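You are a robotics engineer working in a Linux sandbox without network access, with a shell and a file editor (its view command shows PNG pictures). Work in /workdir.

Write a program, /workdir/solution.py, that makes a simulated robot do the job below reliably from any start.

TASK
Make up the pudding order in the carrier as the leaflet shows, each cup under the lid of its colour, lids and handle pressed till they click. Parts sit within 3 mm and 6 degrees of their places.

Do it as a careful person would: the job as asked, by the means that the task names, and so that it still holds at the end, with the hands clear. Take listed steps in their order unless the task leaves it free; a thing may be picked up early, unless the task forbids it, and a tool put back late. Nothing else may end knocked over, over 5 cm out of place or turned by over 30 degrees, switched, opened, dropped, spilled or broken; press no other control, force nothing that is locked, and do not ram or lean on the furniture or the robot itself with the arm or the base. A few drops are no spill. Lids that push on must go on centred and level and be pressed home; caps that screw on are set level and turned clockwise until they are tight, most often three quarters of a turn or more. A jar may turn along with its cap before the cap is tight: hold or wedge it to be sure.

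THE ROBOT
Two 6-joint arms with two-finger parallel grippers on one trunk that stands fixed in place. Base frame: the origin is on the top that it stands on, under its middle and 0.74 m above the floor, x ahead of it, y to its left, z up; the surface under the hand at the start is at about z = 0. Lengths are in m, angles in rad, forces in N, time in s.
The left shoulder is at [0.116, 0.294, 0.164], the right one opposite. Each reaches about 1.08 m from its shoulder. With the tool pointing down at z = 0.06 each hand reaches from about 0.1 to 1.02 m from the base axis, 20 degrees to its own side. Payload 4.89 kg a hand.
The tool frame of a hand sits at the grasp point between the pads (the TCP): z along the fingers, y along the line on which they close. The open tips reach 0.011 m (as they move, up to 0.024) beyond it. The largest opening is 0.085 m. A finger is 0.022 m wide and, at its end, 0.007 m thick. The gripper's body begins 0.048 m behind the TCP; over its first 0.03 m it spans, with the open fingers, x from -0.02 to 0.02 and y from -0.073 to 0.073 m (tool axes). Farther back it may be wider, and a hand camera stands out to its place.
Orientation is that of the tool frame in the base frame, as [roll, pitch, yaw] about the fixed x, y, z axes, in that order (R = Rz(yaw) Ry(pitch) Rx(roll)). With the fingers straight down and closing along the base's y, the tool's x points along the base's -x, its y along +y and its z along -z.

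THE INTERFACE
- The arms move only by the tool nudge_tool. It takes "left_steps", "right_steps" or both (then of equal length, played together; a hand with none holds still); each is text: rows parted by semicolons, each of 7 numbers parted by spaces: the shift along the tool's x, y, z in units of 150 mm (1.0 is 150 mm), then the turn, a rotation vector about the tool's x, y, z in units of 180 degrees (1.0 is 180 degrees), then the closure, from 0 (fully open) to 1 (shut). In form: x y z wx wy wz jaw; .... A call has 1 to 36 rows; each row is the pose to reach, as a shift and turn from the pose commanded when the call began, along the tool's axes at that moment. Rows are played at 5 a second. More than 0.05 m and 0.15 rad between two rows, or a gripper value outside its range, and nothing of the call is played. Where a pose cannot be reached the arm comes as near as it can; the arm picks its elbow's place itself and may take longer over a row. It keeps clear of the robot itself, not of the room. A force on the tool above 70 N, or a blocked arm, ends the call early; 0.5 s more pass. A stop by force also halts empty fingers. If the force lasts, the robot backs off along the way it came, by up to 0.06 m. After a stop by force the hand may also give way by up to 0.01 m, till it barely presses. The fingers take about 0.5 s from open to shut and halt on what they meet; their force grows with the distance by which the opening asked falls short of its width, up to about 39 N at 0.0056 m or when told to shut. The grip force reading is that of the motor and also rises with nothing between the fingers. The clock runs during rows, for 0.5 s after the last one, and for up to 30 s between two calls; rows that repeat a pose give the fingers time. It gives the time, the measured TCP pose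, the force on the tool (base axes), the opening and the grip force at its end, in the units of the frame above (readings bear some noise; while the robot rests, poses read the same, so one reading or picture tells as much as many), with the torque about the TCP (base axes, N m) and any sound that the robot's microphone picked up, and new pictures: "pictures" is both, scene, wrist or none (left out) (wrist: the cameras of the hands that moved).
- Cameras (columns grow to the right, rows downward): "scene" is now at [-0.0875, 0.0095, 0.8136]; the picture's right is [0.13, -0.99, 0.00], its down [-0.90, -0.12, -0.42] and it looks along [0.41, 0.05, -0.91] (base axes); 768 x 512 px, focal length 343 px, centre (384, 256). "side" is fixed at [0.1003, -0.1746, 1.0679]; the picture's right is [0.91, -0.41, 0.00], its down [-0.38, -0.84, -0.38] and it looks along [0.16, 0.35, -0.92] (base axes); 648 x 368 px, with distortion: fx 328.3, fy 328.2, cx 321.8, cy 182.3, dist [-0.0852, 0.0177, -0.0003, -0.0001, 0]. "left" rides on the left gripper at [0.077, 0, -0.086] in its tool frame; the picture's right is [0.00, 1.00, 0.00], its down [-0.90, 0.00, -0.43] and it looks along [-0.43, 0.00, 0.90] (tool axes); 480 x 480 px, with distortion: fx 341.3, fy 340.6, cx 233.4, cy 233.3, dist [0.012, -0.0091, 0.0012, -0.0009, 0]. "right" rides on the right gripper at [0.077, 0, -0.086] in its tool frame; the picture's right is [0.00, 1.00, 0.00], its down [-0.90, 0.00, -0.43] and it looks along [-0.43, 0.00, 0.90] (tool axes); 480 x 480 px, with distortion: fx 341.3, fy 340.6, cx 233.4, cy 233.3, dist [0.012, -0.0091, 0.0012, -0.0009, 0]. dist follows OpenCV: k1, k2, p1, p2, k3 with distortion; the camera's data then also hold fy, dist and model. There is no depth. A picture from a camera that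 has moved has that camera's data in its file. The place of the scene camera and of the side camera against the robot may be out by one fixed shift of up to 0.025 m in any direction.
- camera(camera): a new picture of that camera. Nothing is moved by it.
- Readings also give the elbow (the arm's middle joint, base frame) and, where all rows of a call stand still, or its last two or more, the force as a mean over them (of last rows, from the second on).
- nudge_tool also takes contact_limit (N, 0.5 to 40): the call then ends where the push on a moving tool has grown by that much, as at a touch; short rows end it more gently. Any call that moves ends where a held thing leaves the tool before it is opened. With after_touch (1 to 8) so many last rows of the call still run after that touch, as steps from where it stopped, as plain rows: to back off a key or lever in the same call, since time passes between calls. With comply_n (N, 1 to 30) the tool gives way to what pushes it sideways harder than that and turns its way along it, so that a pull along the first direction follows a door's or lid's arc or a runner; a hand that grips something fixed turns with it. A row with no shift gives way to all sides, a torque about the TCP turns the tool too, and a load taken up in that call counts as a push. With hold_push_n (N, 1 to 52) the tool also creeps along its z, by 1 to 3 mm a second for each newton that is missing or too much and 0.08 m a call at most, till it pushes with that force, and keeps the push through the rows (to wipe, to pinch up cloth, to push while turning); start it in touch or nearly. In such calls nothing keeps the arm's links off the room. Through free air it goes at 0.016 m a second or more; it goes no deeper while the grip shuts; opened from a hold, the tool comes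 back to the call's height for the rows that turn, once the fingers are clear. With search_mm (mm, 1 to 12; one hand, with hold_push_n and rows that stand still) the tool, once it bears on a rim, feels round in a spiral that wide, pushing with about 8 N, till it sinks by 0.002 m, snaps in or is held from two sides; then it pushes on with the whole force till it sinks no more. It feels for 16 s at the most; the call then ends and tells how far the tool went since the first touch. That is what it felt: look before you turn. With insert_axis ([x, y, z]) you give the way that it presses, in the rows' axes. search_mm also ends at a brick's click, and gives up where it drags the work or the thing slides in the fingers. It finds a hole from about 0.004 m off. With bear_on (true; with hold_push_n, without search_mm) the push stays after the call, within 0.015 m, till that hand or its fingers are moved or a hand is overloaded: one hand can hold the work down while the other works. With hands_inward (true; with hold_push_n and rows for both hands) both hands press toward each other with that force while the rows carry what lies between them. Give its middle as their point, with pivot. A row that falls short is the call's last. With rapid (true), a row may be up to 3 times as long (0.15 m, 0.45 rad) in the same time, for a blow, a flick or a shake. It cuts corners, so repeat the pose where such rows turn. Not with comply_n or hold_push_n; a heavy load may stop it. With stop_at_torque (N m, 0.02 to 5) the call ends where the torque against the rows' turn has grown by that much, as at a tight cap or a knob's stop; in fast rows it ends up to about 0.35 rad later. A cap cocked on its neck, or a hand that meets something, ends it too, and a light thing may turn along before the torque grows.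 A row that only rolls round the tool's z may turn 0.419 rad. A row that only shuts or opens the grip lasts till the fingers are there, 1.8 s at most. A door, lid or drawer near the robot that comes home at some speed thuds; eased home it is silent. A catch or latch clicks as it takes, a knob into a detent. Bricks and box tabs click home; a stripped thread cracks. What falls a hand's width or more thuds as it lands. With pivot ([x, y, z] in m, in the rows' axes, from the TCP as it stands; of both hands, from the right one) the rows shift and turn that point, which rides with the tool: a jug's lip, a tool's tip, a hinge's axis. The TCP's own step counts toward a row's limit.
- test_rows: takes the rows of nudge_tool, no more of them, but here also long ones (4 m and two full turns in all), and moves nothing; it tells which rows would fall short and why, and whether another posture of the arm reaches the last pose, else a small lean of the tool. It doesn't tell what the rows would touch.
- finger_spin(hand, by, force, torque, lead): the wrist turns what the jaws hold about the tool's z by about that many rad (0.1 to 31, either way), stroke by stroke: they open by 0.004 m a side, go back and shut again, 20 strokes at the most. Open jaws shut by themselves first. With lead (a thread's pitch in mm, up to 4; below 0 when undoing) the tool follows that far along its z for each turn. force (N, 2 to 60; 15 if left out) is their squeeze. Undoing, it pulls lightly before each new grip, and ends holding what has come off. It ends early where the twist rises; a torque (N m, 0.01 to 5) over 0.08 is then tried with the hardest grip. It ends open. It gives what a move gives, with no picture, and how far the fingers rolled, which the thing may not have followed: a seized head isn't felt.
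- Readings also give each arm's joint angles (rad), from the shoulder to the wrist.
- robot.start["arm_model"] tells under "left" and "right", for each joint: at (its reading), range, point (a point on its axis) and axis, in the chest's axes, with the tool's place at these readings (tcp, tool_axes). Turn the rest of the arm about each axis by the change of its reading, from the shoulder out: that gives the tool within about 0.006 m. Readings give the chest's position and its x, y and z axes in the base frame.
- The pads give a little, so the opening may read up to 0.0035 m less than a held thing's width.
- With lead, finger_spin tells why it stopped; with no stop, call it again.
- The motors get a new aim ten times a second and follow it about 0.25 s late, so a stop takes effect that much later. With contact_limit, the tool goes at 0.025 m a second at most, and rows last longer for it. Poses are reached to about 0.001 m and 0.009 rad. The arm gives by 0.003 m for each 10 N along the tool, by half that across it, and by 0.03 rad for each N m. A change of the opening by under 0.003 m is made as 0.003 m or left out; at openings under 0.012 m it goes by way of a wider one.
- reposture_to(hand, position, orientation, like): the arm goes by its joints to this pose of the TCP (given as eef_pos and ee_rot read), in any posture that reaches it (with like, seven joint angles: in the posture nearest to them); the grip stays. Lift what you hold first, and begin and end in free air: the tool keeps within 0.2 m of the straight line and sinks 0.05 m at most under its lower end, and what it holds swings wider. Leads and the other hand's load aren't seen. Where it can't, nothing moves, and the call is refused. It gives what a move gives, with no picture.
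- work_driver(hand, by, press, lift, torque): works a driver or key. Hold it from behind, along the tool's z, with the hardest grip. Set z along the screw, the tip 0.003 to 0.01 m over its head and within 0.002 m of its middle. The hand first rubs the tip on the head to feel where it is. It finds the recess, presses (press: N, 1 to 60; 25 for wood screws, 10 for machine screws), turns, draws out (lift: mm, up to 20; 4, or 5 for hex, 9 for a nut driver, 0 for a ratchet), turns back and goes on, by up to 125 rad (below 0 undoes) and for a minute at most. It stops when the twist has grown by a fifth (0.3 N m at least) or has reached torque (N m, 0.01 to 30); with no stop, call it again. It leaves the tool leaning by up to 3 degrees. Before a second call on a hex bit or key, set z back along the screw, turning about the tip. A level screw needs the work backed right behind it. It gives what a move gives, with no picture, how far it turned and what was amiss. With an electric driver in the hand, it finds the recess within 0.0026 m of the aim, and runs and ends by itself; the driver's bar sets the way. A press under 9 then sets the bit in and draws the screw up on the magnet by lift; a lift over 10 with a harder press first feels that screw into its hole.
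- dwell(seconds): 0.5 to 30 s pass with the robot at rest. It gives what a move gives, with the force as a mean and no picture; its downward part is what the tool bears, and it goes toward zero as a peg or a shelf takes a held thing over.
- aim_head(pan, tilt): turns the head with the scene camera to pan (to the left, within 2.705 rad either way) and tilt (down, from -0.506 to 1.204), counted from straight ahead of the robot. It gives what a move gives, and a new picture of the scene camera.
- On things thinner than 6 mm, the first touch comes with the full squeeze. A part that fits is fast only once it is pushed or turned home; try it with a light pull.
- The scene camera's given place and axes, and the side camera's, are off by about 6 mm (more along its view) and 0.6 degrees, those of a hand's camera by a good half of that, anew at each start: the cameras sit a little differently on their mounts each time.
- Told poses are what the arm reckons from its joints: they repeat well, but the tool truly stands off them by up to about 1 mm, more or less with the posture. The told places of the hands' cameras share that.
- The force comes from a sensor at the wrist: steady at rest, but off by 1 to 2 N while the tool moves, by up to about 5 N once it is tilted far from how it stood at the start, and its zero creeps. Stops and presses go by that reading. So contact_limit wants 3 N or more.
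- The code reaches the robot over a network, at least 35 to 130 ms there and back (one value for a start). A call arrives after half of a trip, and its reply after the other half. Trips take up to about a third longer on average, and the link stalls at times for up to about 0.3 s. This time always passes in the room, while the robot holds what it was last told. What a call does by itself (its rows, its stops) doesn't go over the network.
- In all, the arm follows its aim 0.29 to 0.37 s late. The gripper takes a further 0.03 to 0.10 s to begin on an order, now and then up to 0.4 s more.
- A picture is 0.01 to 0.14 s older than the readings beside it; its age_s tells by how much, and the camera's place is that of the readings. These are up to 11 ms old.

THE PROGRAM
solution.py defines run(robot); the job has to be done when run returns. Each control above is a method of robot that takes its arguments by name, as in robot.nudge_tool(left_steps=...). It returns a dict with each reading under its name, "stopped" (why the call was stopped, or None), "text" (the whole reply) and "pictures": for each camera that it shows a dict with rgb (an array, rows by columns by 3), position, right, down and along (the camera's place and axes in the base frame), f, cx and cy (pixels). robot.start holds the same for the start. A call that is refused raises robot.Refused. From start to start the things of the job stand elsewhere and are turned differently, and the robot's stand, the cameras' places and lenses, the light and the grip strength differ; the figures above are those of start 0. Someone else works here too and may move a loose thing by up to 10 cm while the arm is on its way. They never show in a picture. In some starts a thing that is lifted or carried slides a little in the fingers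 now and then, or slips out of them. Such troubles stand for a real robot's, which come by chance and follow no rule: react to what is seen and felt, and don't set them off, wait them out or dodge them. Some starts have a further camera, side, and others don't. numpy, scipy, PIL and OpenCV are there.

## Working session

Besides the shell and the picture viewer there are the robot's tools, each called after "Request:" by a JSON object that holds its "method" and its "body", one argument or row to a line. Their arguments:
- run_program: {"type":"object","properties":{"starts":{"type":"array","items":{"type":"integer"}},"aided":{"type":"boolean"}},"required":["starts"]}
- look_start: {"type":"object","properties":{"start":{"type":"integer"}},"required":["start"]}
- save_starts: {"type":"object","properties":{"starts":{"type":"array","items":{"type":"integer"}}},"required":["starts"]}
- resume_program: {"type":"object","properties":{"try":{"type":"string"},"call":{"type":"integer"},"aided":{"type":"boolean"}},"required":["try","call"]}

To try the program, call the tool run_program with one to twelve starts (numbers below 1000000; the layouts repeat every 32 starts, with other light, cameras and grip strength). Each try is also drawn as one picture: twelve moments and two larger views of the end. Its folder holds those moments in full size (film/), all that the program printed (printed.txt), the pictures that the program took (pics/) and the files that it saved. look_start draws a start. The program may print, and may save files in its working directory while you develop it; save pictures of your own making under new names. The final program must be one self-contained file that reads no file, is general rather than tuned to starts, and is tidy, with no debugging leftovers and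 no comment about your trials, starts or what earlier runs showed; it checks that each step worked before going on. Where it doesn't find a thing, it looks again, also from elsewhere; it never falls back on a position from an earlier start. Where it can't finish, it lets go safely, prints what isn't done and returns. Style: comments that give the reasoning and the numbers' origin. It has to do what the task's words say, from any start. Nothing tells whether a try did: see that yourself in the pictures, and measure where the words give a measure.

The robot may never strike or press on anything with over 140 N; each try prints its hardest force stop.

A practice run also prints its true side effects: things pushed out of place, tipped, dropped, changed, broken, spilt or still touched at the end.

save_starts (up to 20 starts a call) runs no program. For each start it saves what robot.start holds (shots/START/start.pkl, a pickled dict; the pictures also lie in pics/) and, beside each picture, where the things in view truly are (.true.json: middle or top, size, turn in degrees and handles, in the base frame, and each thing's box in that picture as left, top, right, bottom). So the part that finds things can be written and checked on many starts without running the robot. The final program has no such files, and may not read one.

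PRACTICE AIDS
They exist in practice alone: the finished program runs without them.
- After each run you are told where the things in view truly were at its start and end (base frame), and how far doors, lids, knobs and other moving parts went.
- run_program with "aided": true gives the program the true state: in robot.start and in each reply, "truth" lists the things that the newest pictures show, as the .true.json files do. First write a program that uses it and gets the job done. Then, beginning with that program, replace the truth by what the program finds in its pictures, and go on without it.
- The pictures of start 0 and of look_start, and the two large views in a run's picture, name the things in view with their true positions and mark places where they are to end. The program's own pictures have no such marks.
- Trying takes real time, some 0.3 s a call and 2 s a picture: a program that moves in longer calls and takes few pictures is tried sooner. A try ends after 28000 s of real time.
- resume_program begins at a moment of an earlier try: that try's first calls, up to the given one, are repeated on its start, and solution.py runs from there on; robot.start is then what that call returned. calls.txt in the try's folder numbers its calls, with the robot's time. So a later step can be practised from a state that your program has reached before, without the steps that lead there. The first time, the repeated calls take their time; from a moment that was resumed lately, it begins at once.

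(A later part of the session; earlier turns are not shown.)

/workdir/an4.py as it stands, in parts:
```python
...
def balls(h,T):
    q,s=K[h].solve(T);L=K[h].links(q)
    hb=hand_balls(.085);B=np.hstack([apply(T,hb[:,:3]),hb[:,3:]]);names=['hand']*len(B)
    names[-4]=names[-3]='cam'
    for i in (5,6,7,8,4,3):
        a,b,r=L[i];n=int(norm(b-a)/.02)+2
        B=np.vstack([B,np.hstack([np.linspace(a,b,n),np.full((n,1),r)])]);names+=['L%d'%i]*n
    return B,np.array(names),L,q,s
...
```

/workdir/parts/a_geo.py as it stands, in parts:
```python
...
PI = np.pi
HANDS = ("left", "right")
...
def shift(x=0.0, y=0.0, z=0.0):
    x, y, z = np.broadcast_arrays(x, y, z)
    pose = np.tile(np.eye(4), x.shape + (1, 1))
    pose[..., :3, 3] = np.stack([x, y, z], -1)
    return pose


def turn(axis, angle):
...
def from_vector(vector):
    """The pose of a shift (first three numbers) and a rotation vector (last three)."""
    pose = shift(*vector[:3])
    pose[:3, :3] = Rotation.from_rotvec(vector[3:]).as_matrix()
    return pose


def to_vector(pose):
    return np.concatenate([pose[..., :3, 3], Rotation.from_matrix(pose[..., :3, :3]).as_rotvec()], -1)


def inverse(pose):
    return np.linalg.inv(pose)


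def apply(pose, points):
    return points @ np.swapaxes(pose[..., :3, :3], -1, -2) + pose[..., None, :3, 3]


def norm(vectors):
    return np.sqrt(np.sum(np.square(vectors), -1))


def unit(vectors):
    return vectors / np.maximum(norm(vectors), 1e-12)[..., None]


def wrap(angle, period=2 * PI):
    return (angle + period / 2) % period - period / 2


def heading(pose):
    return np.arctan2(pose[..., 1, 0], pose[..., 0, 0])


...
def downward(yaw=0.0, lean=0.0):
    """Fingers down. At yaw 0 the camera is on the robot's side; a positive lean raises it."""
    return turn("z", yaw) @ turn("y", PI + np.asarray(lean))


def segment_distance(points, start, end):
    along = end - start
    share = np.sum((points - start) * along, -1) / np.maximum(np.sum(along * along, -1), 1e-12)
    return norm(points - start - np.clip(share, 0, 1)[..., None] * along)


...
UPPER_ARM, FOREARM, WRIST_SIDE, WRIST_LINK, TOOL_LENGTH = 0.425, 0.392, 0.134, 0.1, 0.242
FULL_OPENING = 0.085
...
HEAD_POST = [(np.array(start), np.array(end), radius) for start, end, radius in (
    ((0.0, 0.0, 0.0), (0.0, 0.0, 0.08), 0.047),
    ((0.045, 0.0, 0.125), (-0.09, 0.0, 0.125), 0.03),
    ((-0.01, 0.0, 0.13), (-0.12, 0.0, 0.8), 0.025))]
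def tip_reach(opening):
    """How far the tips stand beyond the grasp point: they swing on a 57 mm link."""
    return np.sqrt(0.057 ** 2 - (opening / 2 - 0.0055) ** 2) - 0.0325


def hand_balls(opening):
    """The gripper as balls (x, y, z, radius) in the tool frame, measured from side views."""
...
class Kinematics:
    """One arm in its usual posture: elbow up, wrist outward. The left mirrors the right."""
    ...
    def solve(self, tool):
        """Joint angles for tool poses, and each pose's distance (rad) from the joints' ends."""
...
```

```bash
cd /workdir; df -h . | tail -1; cat > parts/b_things.py <<'E'


# ----------------------------------------------------------------------------
# The things of the job. Each one's frame has its origin under its middle when it stands upright.
# ----------------------------------------------------------------------------

# The carrier, with x along its labelled front and -y toward it, as measured in rectified pictures.
CARRIER_HALF, CARRIER_TOP, CARRIER_FLOOR = 0.092, 0.03, 0.004
WELL_PITCH, WELL_RADIUS, SOCKET_RADIUS = 0.046, 0.0277, 0.014
SLOT_Y, SLOT_HALF = -0.077, 0.0115
CUP_HEIGHT, CUP_RADIUS = 0.06, 0.031
LID_SEAT = 0.06              # a lid that has clicked reaches 4 mm down over the rim
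HANDLE_BAR = 0.112           # height of the bar's middle over the handle's foot

# The leaflet's steps 2 to 5 in their order, with the wells that its view from above gives them.
WELLS = {"yellow": (-1, 1), "green": (1, 1), "pink": (-1, -1), "brown": (1, -1)}

# Solids as rounded prisms: half width in x and in y, corner radius, bottom, top.
SOLIDS = {
    "carrier": [(CARRIER_HALF, CARRIER_HALF, 0.009, 0.0, CARRIER_TOP)],
    "cup": [(0.031, 0.031, 0.031, 0.03, 0.06), (0.027, 0.027, 0.027, 0.0, 0.03)],
    "lid": [(0.034, 0.034, 0.034, 0.0, 0.007), (0.027, 0.027, 0.027, 0.007, 0.016)],
    "spoons": [(0.0095, 0.0095, 0.001, 0.0, 0.055), (0.008, 0.007, 0.001, 0.055, 0.088)],
    "handle": [(0.012, 0.012, 0.012, 0.0, 0.032), (0.007, 0.007, 0.007, 0.032, 0.104),
               (0.04, 0.008, 0.002, 0.104, 0.12)],
    "holder": [(0.03, 0.03, 0.03, 0.0, 0.005), (0.018, 0.018, 0.018, 0.005, 0.02)],
    "leaflet": [(0.21, 0.0965, 0.001, 0.0, 0.265)],
}
LEAFLET_LEAN = 0.61          # its sheet leans back by 35 degrees from the front edge of its box


def ring(radius, height, count):
    angle = np.arange(count) * 2 * PI / count
    return np.stack([radius * np.cos(angle), radius * np.sin(angle), np.full(count, height)], -1)


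def with_radius(points, radius):
    return np.hstack([points, np.full((len(points), 1), radius)])


# What a carried thing takes up, as balls.
CARRIED = {
    "cup": with_radius(np.vstack([ring(0.014, 0.01, 8), ring(0.021, 0.05, 8)]), 0.012),
    "lid": with_radius(ring(0.027, 0.007, 12), 0.008),
    "spoons": with_radius(np.linspace((0, 0, 0.01), (0, 0, 0.08), 5), 0.013),
    "handle": with_radius(np.vstack([np.linspace((0, 0, 0.01), (0, 0, 0.1), 6),
                                     np.linspace((-0.032, 0, 0.112), (0.032, 0, 0.112), 4)]), 0.012),
}


class Thing:
    def __init__(self, kind, colour=None, seat=None):
        self.kind, self.colour = kind, colour
        self.name = f"{colour} {kind}" if colour else kind
        self.seat = seat         # where it belongs, in the carrier's frame
        self.pose = None         # in the base frame; None while its place is not known
        self.grip = None         # in the tool frame while it is held
        self.seated = False

    def distance(self, points):
        """Signed distance of points from the thing's surface."""
        x, y, z = np.moveaxis(apply(inverse(self.pose), points), -1, 0)
        nearest = np.inf
        for half_x, half_y, corner, bottom, top in SOLIDS[self.kind]:
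            dx, dy = np.abs(x) - half_x + corner, np.abs(y) - half_y + corner
            side = (np.hypot(np.maximum(dx, 0), np.maximum(dy, 0))
                    + np.minimum(np.maximum(dx, dy), 0) - corner)
            end = np.maximum(bottom - z, z - top)
            nearest = np.minimum(nearest, np.hypot(np.maximum(side, 0), np.maximum(end, 0))
                                 + np.minimum(np.maximum(side, end), 0))
        if self.kind == "leaflet":
            front = SOLIDS["leaflet"][0][1]
            nearest = np.maximum(nearest, z * np.sin(LEAFLET_LEAN) - (y + front) * np.cos(LEAFLET_LEAN))
        return nearest


class World:
    """What the robot believes about the table."""

    def __init__(self):
        self.carrier, self.leaflet, self.holder = Thing("carrier"), Thing("leaflet"), Thing("holder")
        wells = {colour: np.multiply(well, WELL_PITCH) for colour, well in WELLS.items()}
        self.cups = {colour: Thing("cup", colour, shift(*at, CARRIER_FLOOR)) for colour, at in wells.items()}
        self.lids = {colour: Thing("lid", colour, shift(*at, LID_SEAT)) for colour, at in wells.items()}
        self.spoons = Thing("spoons", seat=shift(0, SLOT_Y, CARRIER_FLOOR))
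        self.handle = Thing("handle", seat=shift(0, 0, CARRIER_FLOOR))
        self.parts = [*self.cups.values(), *self.lids.values(), self.spoons, self.handle]
        self.things = [self.carrier, self.leaflet, self.holder, *self.parts]

    def set_carrier(self, pose):
        self.carrier.pose = pose
        for part in self.parts:
            if part.seated:
                part.pose = pose @ part.seat

    def standing(self):
        """The things whose place is known and which no hand holds."""
        return [thing for thing in self.things if thing.pose is not None and thing.grip is None]
E
cat > parts/d_motion.py <<'E'


# ----------------------------------------------------------------------------
# Moving the arms
# ----------------------------------------------------------------------------

class Setback(Exception):
    """A step did not go as planned; it may be tried again."""


# Gaps kept in planning. The controller refuses to come within about 28 mm of the big links.
LINK_GAP, POST_GAP, HAND_GAP, LEAFLET_GAP, JOINT_GAP = 0.033, 0.012, 0.006, 0.012, 0.13
TRAVEL_GAP = 0.012           # from the things on the table while travelling
CLOSE_GAP = 0.002            # from them on the last, slow stretch
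ROW_SHIFT, ROW_TURN = 0.03, 0.12     # per row, well under the limits of 0.05 m and 0.15 rad


def tool_state(pose):
    """A tool pose as x, y, z, yaw and lean. The fingers always close along a level line."""
    yaw = np.arctan2(-pose[0, 1], pose[1, 1])
    along = turn("z", -yaw)[:3, :3] @ pose[:3, 2]
    return np.array([*pose[:3, 3], yaw, np.arctan2(-along[0], -along[2])])


def state_pose(state):
    x, y, z, yaw, lean = np.moveaxis(np.asarray(state, float), -1, 0)
    return shift(x, y, z) @ downward(yaw, lean)


def sweep(corners):
    """Tool poses, one to a row, through the given states, easing in and out at the ends."""
    corners = np.array(corners)
    steps = np.diff(corners, axis=0)
    rows = np.maximum(norm(steps[:, :3]) / ROW_SHIFT, norm(steps[:, 3:]) / ROW_TURN) + 1e-6
    marks = np.concatenate([[0], np.cumsum(rows)])
    count = int(np.ceil(marks[-1])) + 2
    middle = np.arange(count) + 0.5
    progress = np.cumsum(np.minimum(1, np.minimum(middle, count - middle) / 2))
    progress *= marks[-1] / progress[-1]
    return state_pose(np.stack([np.interp(progress, marks, column) for column in corners.T], -1))


class Arm:
    def __init__(self, rig, hand):
        self.rig, self.hand = rig, hand
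        self.kinematics = Kinematics(rig.reply, hand)
        self.aim = self.pose         # the pose last commanded; rows count from it
        self.opening = min(self.width, FULL_OPENING)
        self.load = None

    def reading(self, name):
        return self.rig.reply[f"{self.hand}_{name}"]

    @property
    def pose(self):
        pose = shift(*self.reading("eef_pos"))
        pose[:3, :3] = Rotation.from_euler("xyz", self.reading("ee_rot")).as_matrix()
        return pose

    @property
    def width(self):
        return self.reading("gripper_width")

    @property
    def force(self):
        return np.array(self.rig.reply.get(f"{self.hand}_mean force", self.reading("force")))

    @property
    def other(self):
        return next(arm for arm in self.rig.arms if arm is not self)

    # -- Planning --

    def clearance(self, poses, opening, gap, other=None, ignore=None, load=None):
        """By how much (m) each tool pose keeps all its gaps; negative where it does not.

        other is the other arm's (pose, opening), or None to leave that arm out.
        load is (kind, grip) of a carried thing.
        """
        joints, slack = self.kinematics.solve(poses)
        links = self.kinematics.links(joints)
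        shape = hand_balls(opening)
        if load:
            carried = CARRIED[load[0]]
            shape = np.vstack([shape, np.hstack([apply(load[1], carried[:, :3]), carried[:, 3:]])])
        centres, radii = [apply(poses, shape[:, :3])], [shape[:, 3]]
        for (start, end, radius), count in zip(links[:2:-1], (3, 4, 4, 9, 3, 8)):
            centres.append(np.moveaxis(np.linspace(start, end, count), 0, -2))
            radii.append(np.full(count, radius))
        centres, radii = np.concatenate(centres, -2), np.concatenate(radii)
        hand, with_wrist, everything = slice(len(shape)), slice(len(shape) + 11), slice(None)

        def from_capsule(capsule, part):
            start, end, radius = capsule
            distance = segment_distance(centres[:, part], start[..., None, :], end[..., None, :])
            return (distance - radii[part]).min(-1) - radius

        gaps = [0.1 * (slack - JOINT_GAP), from_capsule(links[5], hand) - LINK_GAP]
        gaps += [from_capsule(link, with_wrist) - LINK_GAP for link in links[:4]]
        gaps += [from_capsule(capsule, with_wrist) - POST_GAP for capsule in HEAD_POST]
        gaps += [from_capsule(HEAD_POST[2], slice(with_wrist.stop, None)) - LINK_GAP]
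        if other:
            their_joints, _ = self.other.kinematics.solve(other[0])
            gaps += [from_capsule(link, everything) - LINK_GAP
                     for link in self.other.kinematics.links(their_joints)]
            theirs = hand_balls(other[1])
            their_centres = apply(other[0], theirs[:, :3])
            near = (norm(centres - other[0][:3, 3]) < 0.25).any(-1)
            apart = np.full(len(poses), np.inf)
            apart[near] = (norm(centres[near][:, :, None] - their_centres)
                           - radii[:, None] - theirs[:, 3]).min((1, 2)) - HAND_GAP
            gaps.append(apart)
        for thing in self.rig.world.standing():
            if thing is not ignore:
                wanted = gap + (LEAFLET_GAP if thing.kind == "leaflet" else 0)
                gaps.append((thing.distance(centres) - radii).min(-1) - wanted)
        # The room: the table (which the tips may graze), the wall behind the leaflet, and what
        # stands on the benches to either side, none of it taller than the leaflet.
        x, y, z = np.moveaxis(centres, -1, 0)
        benches = np.maximum(np.minimum(0.7 - np.abs(y), np.maximum(0.5 - x, 0.6 - np.abs(y))), z - 0.3)
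        tips = radii < 0.007
        room = np.minimum.reduce([z + np.where(tips, 0.02, -0.01), 0.74 - x, benches])
        gaps.append((room - radii).min(-1))
        return np.minimum.reduce(gaps)

    def route(self, start, goal, opening, other, load=None):
        """Tool poses that lead clear from start to goal, or None. Straight if that will do,
        else by way of corners spread over the space above the table."""
        first, last = tool_state(start), tool_state(goal)
        ends = np.array([start, goal])
        needed = min(0, self.clearance(ends, opening, TRAVEL_GAP, other, load=load).min()) - 0.002
        # The wrist cannot turn through its end stop, so its angles at both ends give the way round.
        joints, _ = self.kinematics.solve(ends)
        change = self.kinematics.side * (np.diff(joints[:, 0]) - np.diff(joints[:, 5]))[0]
        last[3] = first[3] + change + wrap(last[3] - first[3] - change)

        def clear(corners):
            poses = sweep(corners)
            roll = self.kinematics.solve(np.concatenate([[start], poses]))[0][:, 5]
            if np.abs(np.diff(roll)).max() > 1:
                return None
            return poses if self.clearance(poses, opening, TRAVEL_GAP, other, load=load).min() > needed else None

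        poses = clear([first, last])
        chance = np.random.default_rng(0)
        for attempt in range(160):
            if poses is not None:
                break
            count = 1 if attempt < 40 else 2
            shares = np.sort(chance.uniform(0, 1, (count, 1)), 0)
            corners = first + shares * (last - first)
            spread = min(1, 0.25 + attempt % 40 / 30)
            corners[:, :2] += spread * chance.uniform(-0.2, 0.2, (count, 2))
            corners[:, 2] += spread * chance.uniform(0, 0.2, count)
            corners[:, 3] += spread * chance.uniform(-0.6, 0.6, count)
            if self.clearance(state_pose(corners), opening, TRAVEL_GAP, other, load=load).min() > needed:
                poses = clear([first, *corners, last])
        return poses

    # -- Acting --

    def play(self, poses, **options):
        """Runs through the tool poses; returns whether the call was stopped on the way."""
        poses = np.array(poses)
        while len(poses):
            rows = to_vector(inverse(self.aim) @ poses[:36])
            # A rotation vector wraps at half a turn, so a call ends before that.
            far = np.flatnonzero(norm(rows[:, 3:]) > 2.8)
            rows = rows[:far[0]] if len(far) else rows
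            closure = np.clip(1 - self.opening / FULL_OPENING, 0, 1)
            text = ";".join(" ".join(f"{value:.5f}" for value in (*row[:3] / 0.15, *row[3:] / PI, closure))
                            for row in rows)
            reply = self.rig.call("nudge_tool", **{f"{self.hand}_steps": text}, **options)
            if any("out of reach" in key for key in reply):
                self.aim = self.pose
                raise Setback(f"the {self.hand} arm fell short of a pose")
            if reply["stopped"]:
                self.aim = self.pose
                return True
            self.aim, poses = poses[len(rows) - 1], poses[len(rows):]
        return False

    def follow(self, poses):
        if self.play([*poses, poses[-1]]):
            raise Setback(f"the {self.hand} arm was stopped: {self.rig.reply['stopped']}")

    def straight(self, goal):
        first, last = tool_state(self.aim), tool_state(goal)
        last[3] = first[3] + wrap(last[3] - first[3])
        self.follow(sweep([first, last]))

    def travel(self, goal):
        load = (self.load.kind, self.load.grip) if self.load else None
        poses = self.route(self.aim, goal, self.width, (self.other.aim, self.other.width), load)
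        if poses is None:
            raise Setback(f"the {self.hand} arm has no clear way")
        self.follow(poses)

    def feel_to(self, goal, limit):
        """Creeps straight to the goal; returns whether a push of limit newtons ended it sooner."""
        step = to_vector(inverse(self.aim) @ goal)
        count = int(max(norm(step[:3]) / 0.004, norm(step[3:]) / 0.03)) + 1
        poses = [self.aim @ from_vector(step * (row + 1) / count) for row in range(count)]
        return self.play(poses, contact_limit=limit)

    def jaws(self, opening):
        self.opening = opening
        self.play([self.aim] * 3)


class Rig:
    """The robot with its latest reply, its two arms and what it has heard."""

    def __init__(self, robot, world):
        self.robot, self.world = robot, world
        self.reply = robot.start
        self.heard = []
        self.arms = [Arm(self, hand) for hand in HANDS]

    def call(self, name, **arguments):
        try:
            reply = getattr(self.robot, name)(**arguments)
        except self.robot.Refused as refusal:
            raise Setback(f"{name} was refused: {refusal}") from refusal
        if "left_eef_pos" in reply:
            self.reply = reply
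        if reply.get("heard"):
            self.heard.append(str(reply["heard"]))
        return reply
E
cat > parts/e_task.py <<'E'


# ----------------------------------------------------------------------------
# The job
# ----------------------------------------------------------------------------

# How each kind is taken: the jaws' opening on the way in, the width that they meet, the opening
# asked in the grip, the height of the tips' ends in the thing's frame, and the leans allowed.
# The thin cup is squeezed by 2 mm only, which is about 20 N.
GRIPS = {
    "cup": dict(open=0.08, width=0.061, shut=0.057, tips=0.04, leans=(0.0, 0.2, 0.4, 0.6)),
    "lid": dict(open=0.07, width=0.0525, shut=0.048, tips=0.0085, leans=(0.0, 0.15, 0.3)),
    "spoons": dict(open=0.034, width=0.0135, shut=0.008, tips=0.07, leans=(0.0, 0.2, 0.4, 0.6, 0.8)),
    "handle": dict(open=0.04, width=0.0155, shut=0.0, tips=0.098, leans=(0.0,)),
}
SAFE_HEIGHT = 0.105          # over the spoon pack, the tallest loose thing, wherever it may stand
STEM_HOLD = 0.058            # where a lying handle is taken: halfway up its stem


def raised(poses, height):
    return shift(0, 0, height) @ poses


def upright_grasps(kind, lean):
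    """Tool poses in the frame of an upright thing."""
    grip = GRIPS[kind]
    yaws = np.arange(24) * PI / 12 if kind in ("cup", "lid") else np.array([0, PI])
    # The pads meet the thing 8 mm from their ends; a leaning tool turns about that point.
    return (shift(0, 0, grip["tips"] + 0.008) @ downward(yaws, lean)
            @ shift(0, 0, 0.008 - tip_reach(grip["width"])))


class Job:
    def __init__(self, robot):
        self.world = World()
        self.rig = Rig(robot, self.world)
        self.eyes = Eyes(self.rig, self.world)

    # -- Keeping the idle arm out of the way --

    @staticmethod
    def rests(arm):
        """High poses for an idle arm: swung outward by several angles."""
        side = arm.kinematics.side
        return [shift(*arm.kinematics.shoulder[:2]) @ turn("z", side * swing)
                @ shift(out, side * WRIST_SIDE, height) @ downward()
                for swing, out, height in ((-0.8, 0.42, 0.42), (-1.45, 0.42, 0.42), (-0.3, 0.36, 0.5),
                                           (0.0, 0.3, 0.58), (0.35, 0.36, 0.6))]

    def make_room(self, arm, stops, opening):
        """Finds a rest for the other arm from which arm can visit the stops, each a
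        (hover pose, working pose, load on the way there), and takes it. Returns whether it did."""
        idle = arm.other
        for rest in [idle.aim] * (idle.aim[2, 3] > 0.35) + self.rests(idle):
            other = (rest, idle.width)
            poses = np.array([pose for stop in stops for pose in stop[:2]])
            if arm.clearance(poses, opening, -1, other).min() < 0:
                continue
            at = arm.aim
            for hover, _, load in stops:
                if arm.route(at, hover, opening, other, load) is None:
                    break
                at = hover
            else:
                if rest is not idle.aim:
                    if idle.route(idle.aim, rest, idle.width, (arm.aim, arm.width)) is None:
                        continue
                    idle.travel(rest)
                return True
        return False

    # -- Choosing grasps --

    def rate(self, arm, poses, lift, opening, part):
        """How good working poses are, each with its hover pose: -inf where they will not do."""
        room = np.minimum(arm.clearance(poses, opening, CLOSE_GAP, ignore=part),
                          arm.clearance(raised(poses, lift), opening, TRAVEL_GAP, ignore=part))
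        room = np.minimum(room, arm.clearance(raised(poses, lift / 2), opening, CLOSE_GAP, ignore=part))
        roll = arm.kinematics.solve(poses)[0][:, 5]
        return np.where(room > 0, np.minimum(room, 0.02) / 0.02 - 0.08 * np.abs(roll), -np.inf)

    def seat_choices(self, arm, part, grasps):
        """The working poses over a part's seat for these grasps, and their rating."""
        seat = self.world.carrier.pose @ part.seat
        poses = seat @ grasps
        rating = self.rate(arm, poses, self.hover_lift(part, seat), GRIPS[part.kind]["width"] + 0.012, part)
        if part.kind in ("cup", "lid"):
            # With the camera over the carrier's middle, most of the carrier shows beside the load.
            rating += 0.6 * poses[:, :2, 0] @ unit(self.world.carrier.pose[:2, 3] - seat[:2, 3])
        return poses, rating

    @staticmethod
    def hover_lift(part, pose):
        """How far a part is lifted from this pose to travel."""
        return max(SAFE_HEIGHT - pose[2, 3], 0.06)

    def plan_transfer(self, part):
        """Picks an arm and a grasp for an upright part and clears the way. Returns the arm and
        the grasp in the part's frame."""
        grip, options = GRIPS[part.kind], []
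        seat = self.world.carrier.pose @ part.seat
        lift = self.hover_lift(part, part.pose)
        for arm, size, sign in itertools.product(self.rig.arms, grip["leans"], (1, -1)):
            if size == 0 and sign < 0:
                continue
            grasps = upright_grasps(part.kind, sign * size)
            taking = self.rate(arm, part.pose @ grasps, lift, grip["open"], part)
            if taking.max() == -np.inf:
                continue
            poses, seating = self.seat_choices(arm, part, grasps)
            far = max(norm(part.pose[:2, 3] - arm.kinematics.shoulder[:2]) - 0.5, 0)
            for i, j in itertools.product(np.argsort(-taking)[:9:4], np.argsort(-seating)[:1]):
                options.append((taking[i] + seating[j] - 3 * size - 2 * far, arm, grasps[i], poses[j]))
        for rating, arm, grasp, seat_pose in sorted(options, key=lambda option: -option[0])[:12]:
            pose = part.pose @ grasp
            stops = [(raised(pose, lift), pose, None),
                     (raised(seat_pose, self.hover_lift(part, seat)), seat_pose, None)]
            if rating > -np.inf and self.make_room(arm, stops, grip["open"]):
                return arm, grasp
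        raise Setback(f"no arm can bring the {part.name} to its place")

    def plan_hand_over(self, part):
        """The handle lies flat. One hand takes it by the stem and stands it up in the air; the
        other takes its bar from above. Returns both arms, the grasp, and their meeting poses."""
        options = []
        for arm, flip, lean in itertools.product(self.rig.arms, (0, PI), (0.0, 0.3, -0.3, 0.6, -0.6)):
            stem = part.pose @ shift(0, 0, STEM_HOLD)
            pose = (shift(*stem[:3, 3]) @ downward(heading(stem) + PI / 2 + flip, lean)
                    @ shift(0, 0, stem[2, 3] - 0.002 - 0.008 * abs(lean) - tip_reach(0.014)))
            rating = self.rate(arm, pose[None], SAFE_HEIGHT, GRIPS["handle"]["open"], part)[0]
            # Leaning toward the bar, the fingers would lie on it.
            if rating > -np.inf and (pose[:3, 2] @ part.pose[:3, 2] > -0.35):
                options.append((rating - abs(lean), arm, pose))
        bar_grasps = upright_grasps("handle", 0.0)
        x, y, z, yaw = (grid.ravel() for grid in np.meshgrid(
            (0.22, 0.3, 0.38), (-0.26, -0.16, -0.06, 0.06, 0.16, 0.26), (0.13, 0.18, 0.24), np.arange(12) * PI / 6))
        places = shift(x, y, z) @ turn("z", yaw)
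        for _, giver, pose in sorted(options, key=lambda option: -option[0]):
            taker, grasp = giver.other, inverse(part.pose) @ pose
            room = giver.clearance(places @ grasp, 0.014, TRAVEL_GAP, ignore=part)
            # Low down and away from the carrier, a fall would do the least harm.
            beside = np.minimum(norm(places[:, :2, 3] - self.world.carrier.pose[:2, 3]), 0.2)
            rating = np.where(room > 0, np.minimum(room, 0.02) * 40 + 6 * beside - 6 * z, -np.inf)
            for index in np.argsort(-rating)[:40]:
                if rating[index] == -np.inf:
                    break
                giving = places[index] @ grasp
                takings = places[index] @ bar_grasps
                room = np.minimum(*(taker.clearance(poses, GRIPS["handle"]["open"], TRAVEL_GAP, (giving, 0.04))
                                    for poses in (takings, raised(takings, 0.06))))
                taking = takings[room.argmax()]
                away = giving @ shift(0, 0, -0.06)
                if (room.max() > 0.002
                        and giver.clearance(away[None], 0.04, TRAVEL_GAP, (taking, 0.016), part)[0] > 0
                        and self.make_room(giver, [(raised(pose, SAFE_HEIGHT), pose, None),
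                                                   (giving, giving, ("handle", inverse(grasp)))], 0.04)):
                    return giver, grasp, giving, taking
        raise Setback("no way was found to stand the handle up")

    # -- Taking and bringing --

    def take(self, arm, part, grasp):
        grip = GRIPS[part.kind]
        expected = part.pose
        arm.opening = grip["open"]
        arm.travel(raised(expected @ grasp, self.hover_lift(part, expected)))
        self.eyes.check(arm, part)
        if part.pose is None or norm(part.pose[:3, 3] - expected[:3, 3]) > 0.02:
            raise Setback(f"the {part.name} is not where it was")
        if part.kind in ("cup", "lid"):
            part.pose = shift(*part.pose[:3, 3]) @ turn("z", heading(expected))
        pose = part.pose @ grasp
        hover = raised(pose, self.hover_lift(part, expected))
        arm.straight(hover)
        if arm.feel_to(pose, 4):
            raise Setback(f"the fingers met something on the way to the {part.name}")
        self.eyes.check(arm, part)
        arm.jaws(grip["shut"])
        part.grip = inverse(arm.pose) @ part.pose
        arm.load = part
        arm.straight(hover)
        self.eyes.check(arm, part)

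    def bring(self, arm, part):
        """Carries a held part over its seat; returns the tool pose that would seat it."""
        spins = turn("z", np.arange(24) * PI / 12 if part.kind in ("cup", "lid") else np.array([0, PI]))
        poses, rating = self.seat_choices(arm, part, spins @ inverse(part.grip))
        best = rating.argmax()
        seat = self.world.carrier.pose @ part.seat
        arm.travel(raised(poses[best], self.hover_lift(part, seat)))
        self.eyes.check(arm, part)
        return self.world.carrier.pose @ part.seat @ spins[best] @ inverse(part.grip)

    def let_go(self, arm, part):
        arm.jaws(GRIPS[part.kind]["width"] + 0.012)
        arm.load, part.grip = None, None

    def seat(self, arm, part):
        pose = self.bring(arm, part)
        hover = arm.aim
        arm.straight(raised(pose, 0.036 if part.kind != "lid" else 0.015))
        touched = arm.feel_to(raised(pose, -0.003), 4)
        print(part.name, "touch", touched, "height", arm.pose[2, 3] - pose[2, 3], "xy", arm.pose[:2, 3] - pose[:2, 3], arm.force)
        if part.kind in ("lid", "handle"):
            self.rig.heard.clear()
            for _ in range(12):
                arm.play([raised(arm.aim, -0.002)] * 3)
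                print("   press", round(arm.pose[2, 3] - pose[2, 3], 4), arm.force, self.rig.heard)
                if self.rig.heard or arm.force[2] > 48:
                    break
            arm.play([shift(0, 0, arm.pose[2, 3] - arm.aim[2, 3]) @ arm.aim] * 2)
        self.let_go(arm, part)
        part.seated = True
        self.world.set_carrier(self.world.carrier.pose)
        arm.straight(hover)
        self.eyes.check(arm, part)

    def place(self, part):
        if part.kind == "handle":
            giver, grasp, giving, taking = self.plan_hand_over(part)
            print("hand over", giver.hand, tool_state(part.pose @ grasp), tool_state(giving), tool_state(taking))
            self.take(giver, part, grasp)
            giver.travel(giving)
            arm = giver.other
            arm.opening = GRIPS["handle"]["open"]
            arm.travel(raised(taking, 0.06))
            self.eyes.check(giver, part)
            self.eyes.check(arm, part)
            pose = giver.pose @ part.grip
            grasps = pose @ upright_grasps("handle", 0.0)
            taking = state_pose(tool_state(grasps[np.argmax(grasps[:, :3, 0] @ taking[:3, 0])]) * [1, 1, 1, 1, 0])
            print("touch", arm.feel_to(taking, 4))
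            self.eyes.check(arm, part)
            arm.jaws(0.0)
            print("taken", arm.width, arm.force, giver.force)
            giver.jaws(0.04)
            giver.load, arm.load = None, part
            part.grip = inverse(arm.pose) @ pose
            giver.straight(giver.aim @ shift(0, 0, -0.06))
            self.eyes.check(giver, part)
            self.eyes.check(arm, part)
            giver.travel(self.rests(giver)[0])
        else:
            arm, grasp = self.plan_transfer(part)
            print(part.name, arm.hand, tool_state(part.pose @ grasp))
            self.take(arm, part, grasp)
        self.seat(arm, part)

    def do(self):
        for arm in self.rig.arms:
            arm.straight(raised(arm.aim, max(0.42 - arm.aim[2, 3], 0)))
        self.eyes.survey(self)
        for part in self.world.parts:
            for _ in range(3):
                try:
                    self.place(part)
                    break
                except Setback as setback:
                    print("SETBACK", setback)
                    for arm in self.rig.arms:
                        if arm.load:
                            self.eyes.check(arm, part)
                            print("width", arm.width)
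                            self.let_go(arm, part)
                        arm.straight(raised(arm.aim, max(0.2 - arm.aim[2, 3], 0)))
                    self.eyes.survey(self)
        for arm in self.rig.arms:
            arm.travel(self.rests(arm)[0])


def run(robot):
    Job(robot).do()
E
cat > stub.py <<'E'

NAMES={'cup carrier':'carrier','mango pudding cup':'yellow cup','matcha pudding cup':'green cup','berry pudding cup':'pink cup','cocoa pudding cup':'brown cup','spoon pack':'spoons','carrier handle':'handle','order leaflet':'leaflet','handle holder':'holder',**{c+' pudding lid':c+' lid' for c in ('yellow','green','pink','brown')}}
def true_pose(t):
    T=shift(*t['centre'])@turn('z',np.radians(t['yaw']))
    if t['name']=='carrier handle' and t['tilt']>60: T=T@turn('x',np.radians(t['tilt']))
    return T@shift(0,0,-t['size'][2]/2)
E
cat > stub_eyes.py <<'E'
class Eyes:
    def __init__(s,rig,world): s.rig=rig;s.world=world;s.take(rig.reply)
    def take(s,reply,show=None):
        by={t.name:t for t in s.world.things}
        for t in reply['truth']:
            th=by[NAMES[t['name']]];T=true_pose(t)
            if th is show:
                arm=[a for a in s.rig.arms if a.load is th]
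                if arm: 
                    d=(T@shift(0,0,t['size'][2]/2))[:3,3]-(arm[0].pose@th.grip@shift(0,0,t['size'][2]/2))[:3,3]
                    print('      held',th.name,'off',np.round(arm[0].pose[:3,:3].T@d*1000,1),'tilt',t['tilt'],'w',arm[0].width, '<<<<< SLID' if norm(d)>.002 else '')
                    if t['tilt']<3: th.grip=inverse(arm[0].pose)@shift(*d)@arm[0].pose@th.grip
                elif th.seated: print('      seated',th.name,np.round(to_vector(inverse(s.world.carrier.pose@th.seat)@T)[:3]*1000,1),'yaw',round(np.degrees(wrap(heading(T)-heading(s.world.carrier.pose),PI))),'tilt',t['tilt'])
            if th.grip is None and not th.seated:
                if th.pose is not None and norm(th.pose[:3,3]-T[:3,3])>.004: print('      MOVED',th.name,th.pose[:3,3],T[:3,3],'tilt',t['tilt'],'time',s.rig.reply['time'],[a.pose[:3,3] for a in s.rig.arms])
                th.pose=T
        s.world.set_carrier(s.world.carrier.pose)
    def check(s,arm,part): s.take(s.rig.call('camera',camera=arm.hand),part)
    def survey(s,job):
        for k,views in enumerate((((.42,.40,.42,PI/2,.2),(.42,-.40,.42,-PI/2,.2)),((.36,.2,.40,0,.2),(.36,-.2,.40,0,.2)))):
            for arm,v in zip(s.rig.arms,views): arm.travel(state_pose(v))
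            for c in ('scene','left','right'): s.take(s.rig.call('camera',camera=c))
            if all(p.pose is not None for p in s.world.parts): break
E
cat > devfoot.py <<'E'

import pickle as _pk, traceback as _tb
np.set_printoptions(precision=4,suppress=True,linewidth=200)
class _Proxy:
    def __init__(s,robot): s.r=robot;s.start=robot.start;s.Refused=robot.Refused;s.log=[];s.job=None;s.n=0;s.rec('start',{},robot.start)
    def rec(s,name,kw,r):
        e={k:v for k,v in r.items() if k not in('pictures','text')}
        e['call']=(s.n,name,{k:v for k,v in kw.items() if not k.endswith('_steps')})
        e['pictures']={c:{**p,'rgb':None} for c,p in r.get('pictures',{}).items()}
        if e['pictures'] and s.job: e['belief']={t.name:(t.pose,t.grip,t.seated) for t in s.job.world.things}; e['loads']={a.hand:a.load and a.load.name for a in s.job.rig.arms}
        s.log.append(e)
        if r.get('heard') or (r.get('stopped') and 'as was asked' not in r['stopped']) or any('out of reach' in k for k in r): print('   [call',s.n,'t',r.get('time'),'heard',r.get('heard'),'|',r.get('stopped'),[v for k,v in r.items() if 'out of reach' in k],']')
    def __getattr__(s,name):
        f=getattr(s.r,name)
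        def g(**kw):
            r=f(**kw); s.n+=1; s.rec(name,kw,r); return r
        return g
_init=Job.__init__
def _init2(self,robot):
    _init(self,robot); robot.job=self
Job.__init__=_init2
_run=run
def run(robot):
    p=_Proxy(robot)
    try: _run(p)
    except Exception: print(_tb.format_exc())
    finally: _pk.dump(p.log,open('log.pkl','wb'))
E
cat parts/a_geo.py parts/b_things.py parts/d_motion.py stub.py stub_eyes.py parts/e_task.py devfoot.py > solution.py
cat > fake.py <<'E'
# kinematic stand-in for the robot: checks planning without the simulator
import pickle,json,sys,time,numpy as np
src=''.join(open(f).read() for f in ('parts/a_geo.py','parts/b_things.py','parts/d_motion.py','stub.py','stub_eyes.py','parts/e_task.py'))
exec(src)
np.set_printoptions(precision=2,suppress=True,linewidth=200)
class Fake:
    class Refused(Exception): pass
    def __init__(s,n):
        s.start=pickle.load(open(f'shots/{n}/start.pkl','rb'));s.st=dict(s.start)
        s.start['truth']=json.load(open(f'shots/{n}/pics/000_scene.true.json'))['things'];s.st['truth']=[];s.rows=0
    def camera(s,camera): return dict(s.st)
    def nudge_tool(s,**k):
        for h in HANDS:
            if h+'_steps' in k:
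                R=np.array([[float(x) for x in r.split()] for r in k[h+'_steps'].split(';')]);assert len(R)<=36;s.rows+=len(R)+5
                T=shift(*s.st[h+'_eef_pos']);T[:3,:3]=Rotation.from_euler('xyz',s.st[h+'_ee_rot']).as_matrix();P=T
                for r in R:
                    N=T@from_vector(np.r_[r[:3]*.15,r[3:6]*PI]);v=to_vector(inverse(P)@N);assert norm(v[:3])<.05 and norm(v[3:])<.15,v;P=N
                s.st[h+'_eef_pos']=P[:3,3];s.st[h+'_ee_rot']=Rotation.from_matrix(P[:3,:3]).as_euler('xyz');s.st[h+'_gripper_width']=max(.014,.085*(1-R[-1,6]))
        s.st['heard']='x'
        return dict(s.st)
_p=print
def print(*a):
    if not any(w in str(a) for w in('touch','press','taken')): _p('  ',*a)
for n in map(int,sys.argv[1:]):
    t=time.time();f=Fake(n);_p('START',n);j=Job(f)
    j.world.parts=[p for p in j.world.parts if p.pose is not None]
    try:j.do()
    except Setback as e:_p('FAIL',e)
    _p('  cpu',round(time.time()-t,1),'sim',f.rows/5)
E
python3 fake.py 0 1 2
```

```text
/dev/vda        252G  1.7G   80G   2% /
START 0Traceback (most recent call last):
  File "/workdir/fake.py", line 28, in <module>
    try:j.do()
        ~~~~^^
  File "<string>", line 792, in do
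  File "<string>", line 780, in place
  File "<string>", line 654, in plan_transfer
  File "<string>", line 590, in make_room
TypeError: can't multiply sequence by non-int of type 'numpy.bool'
```

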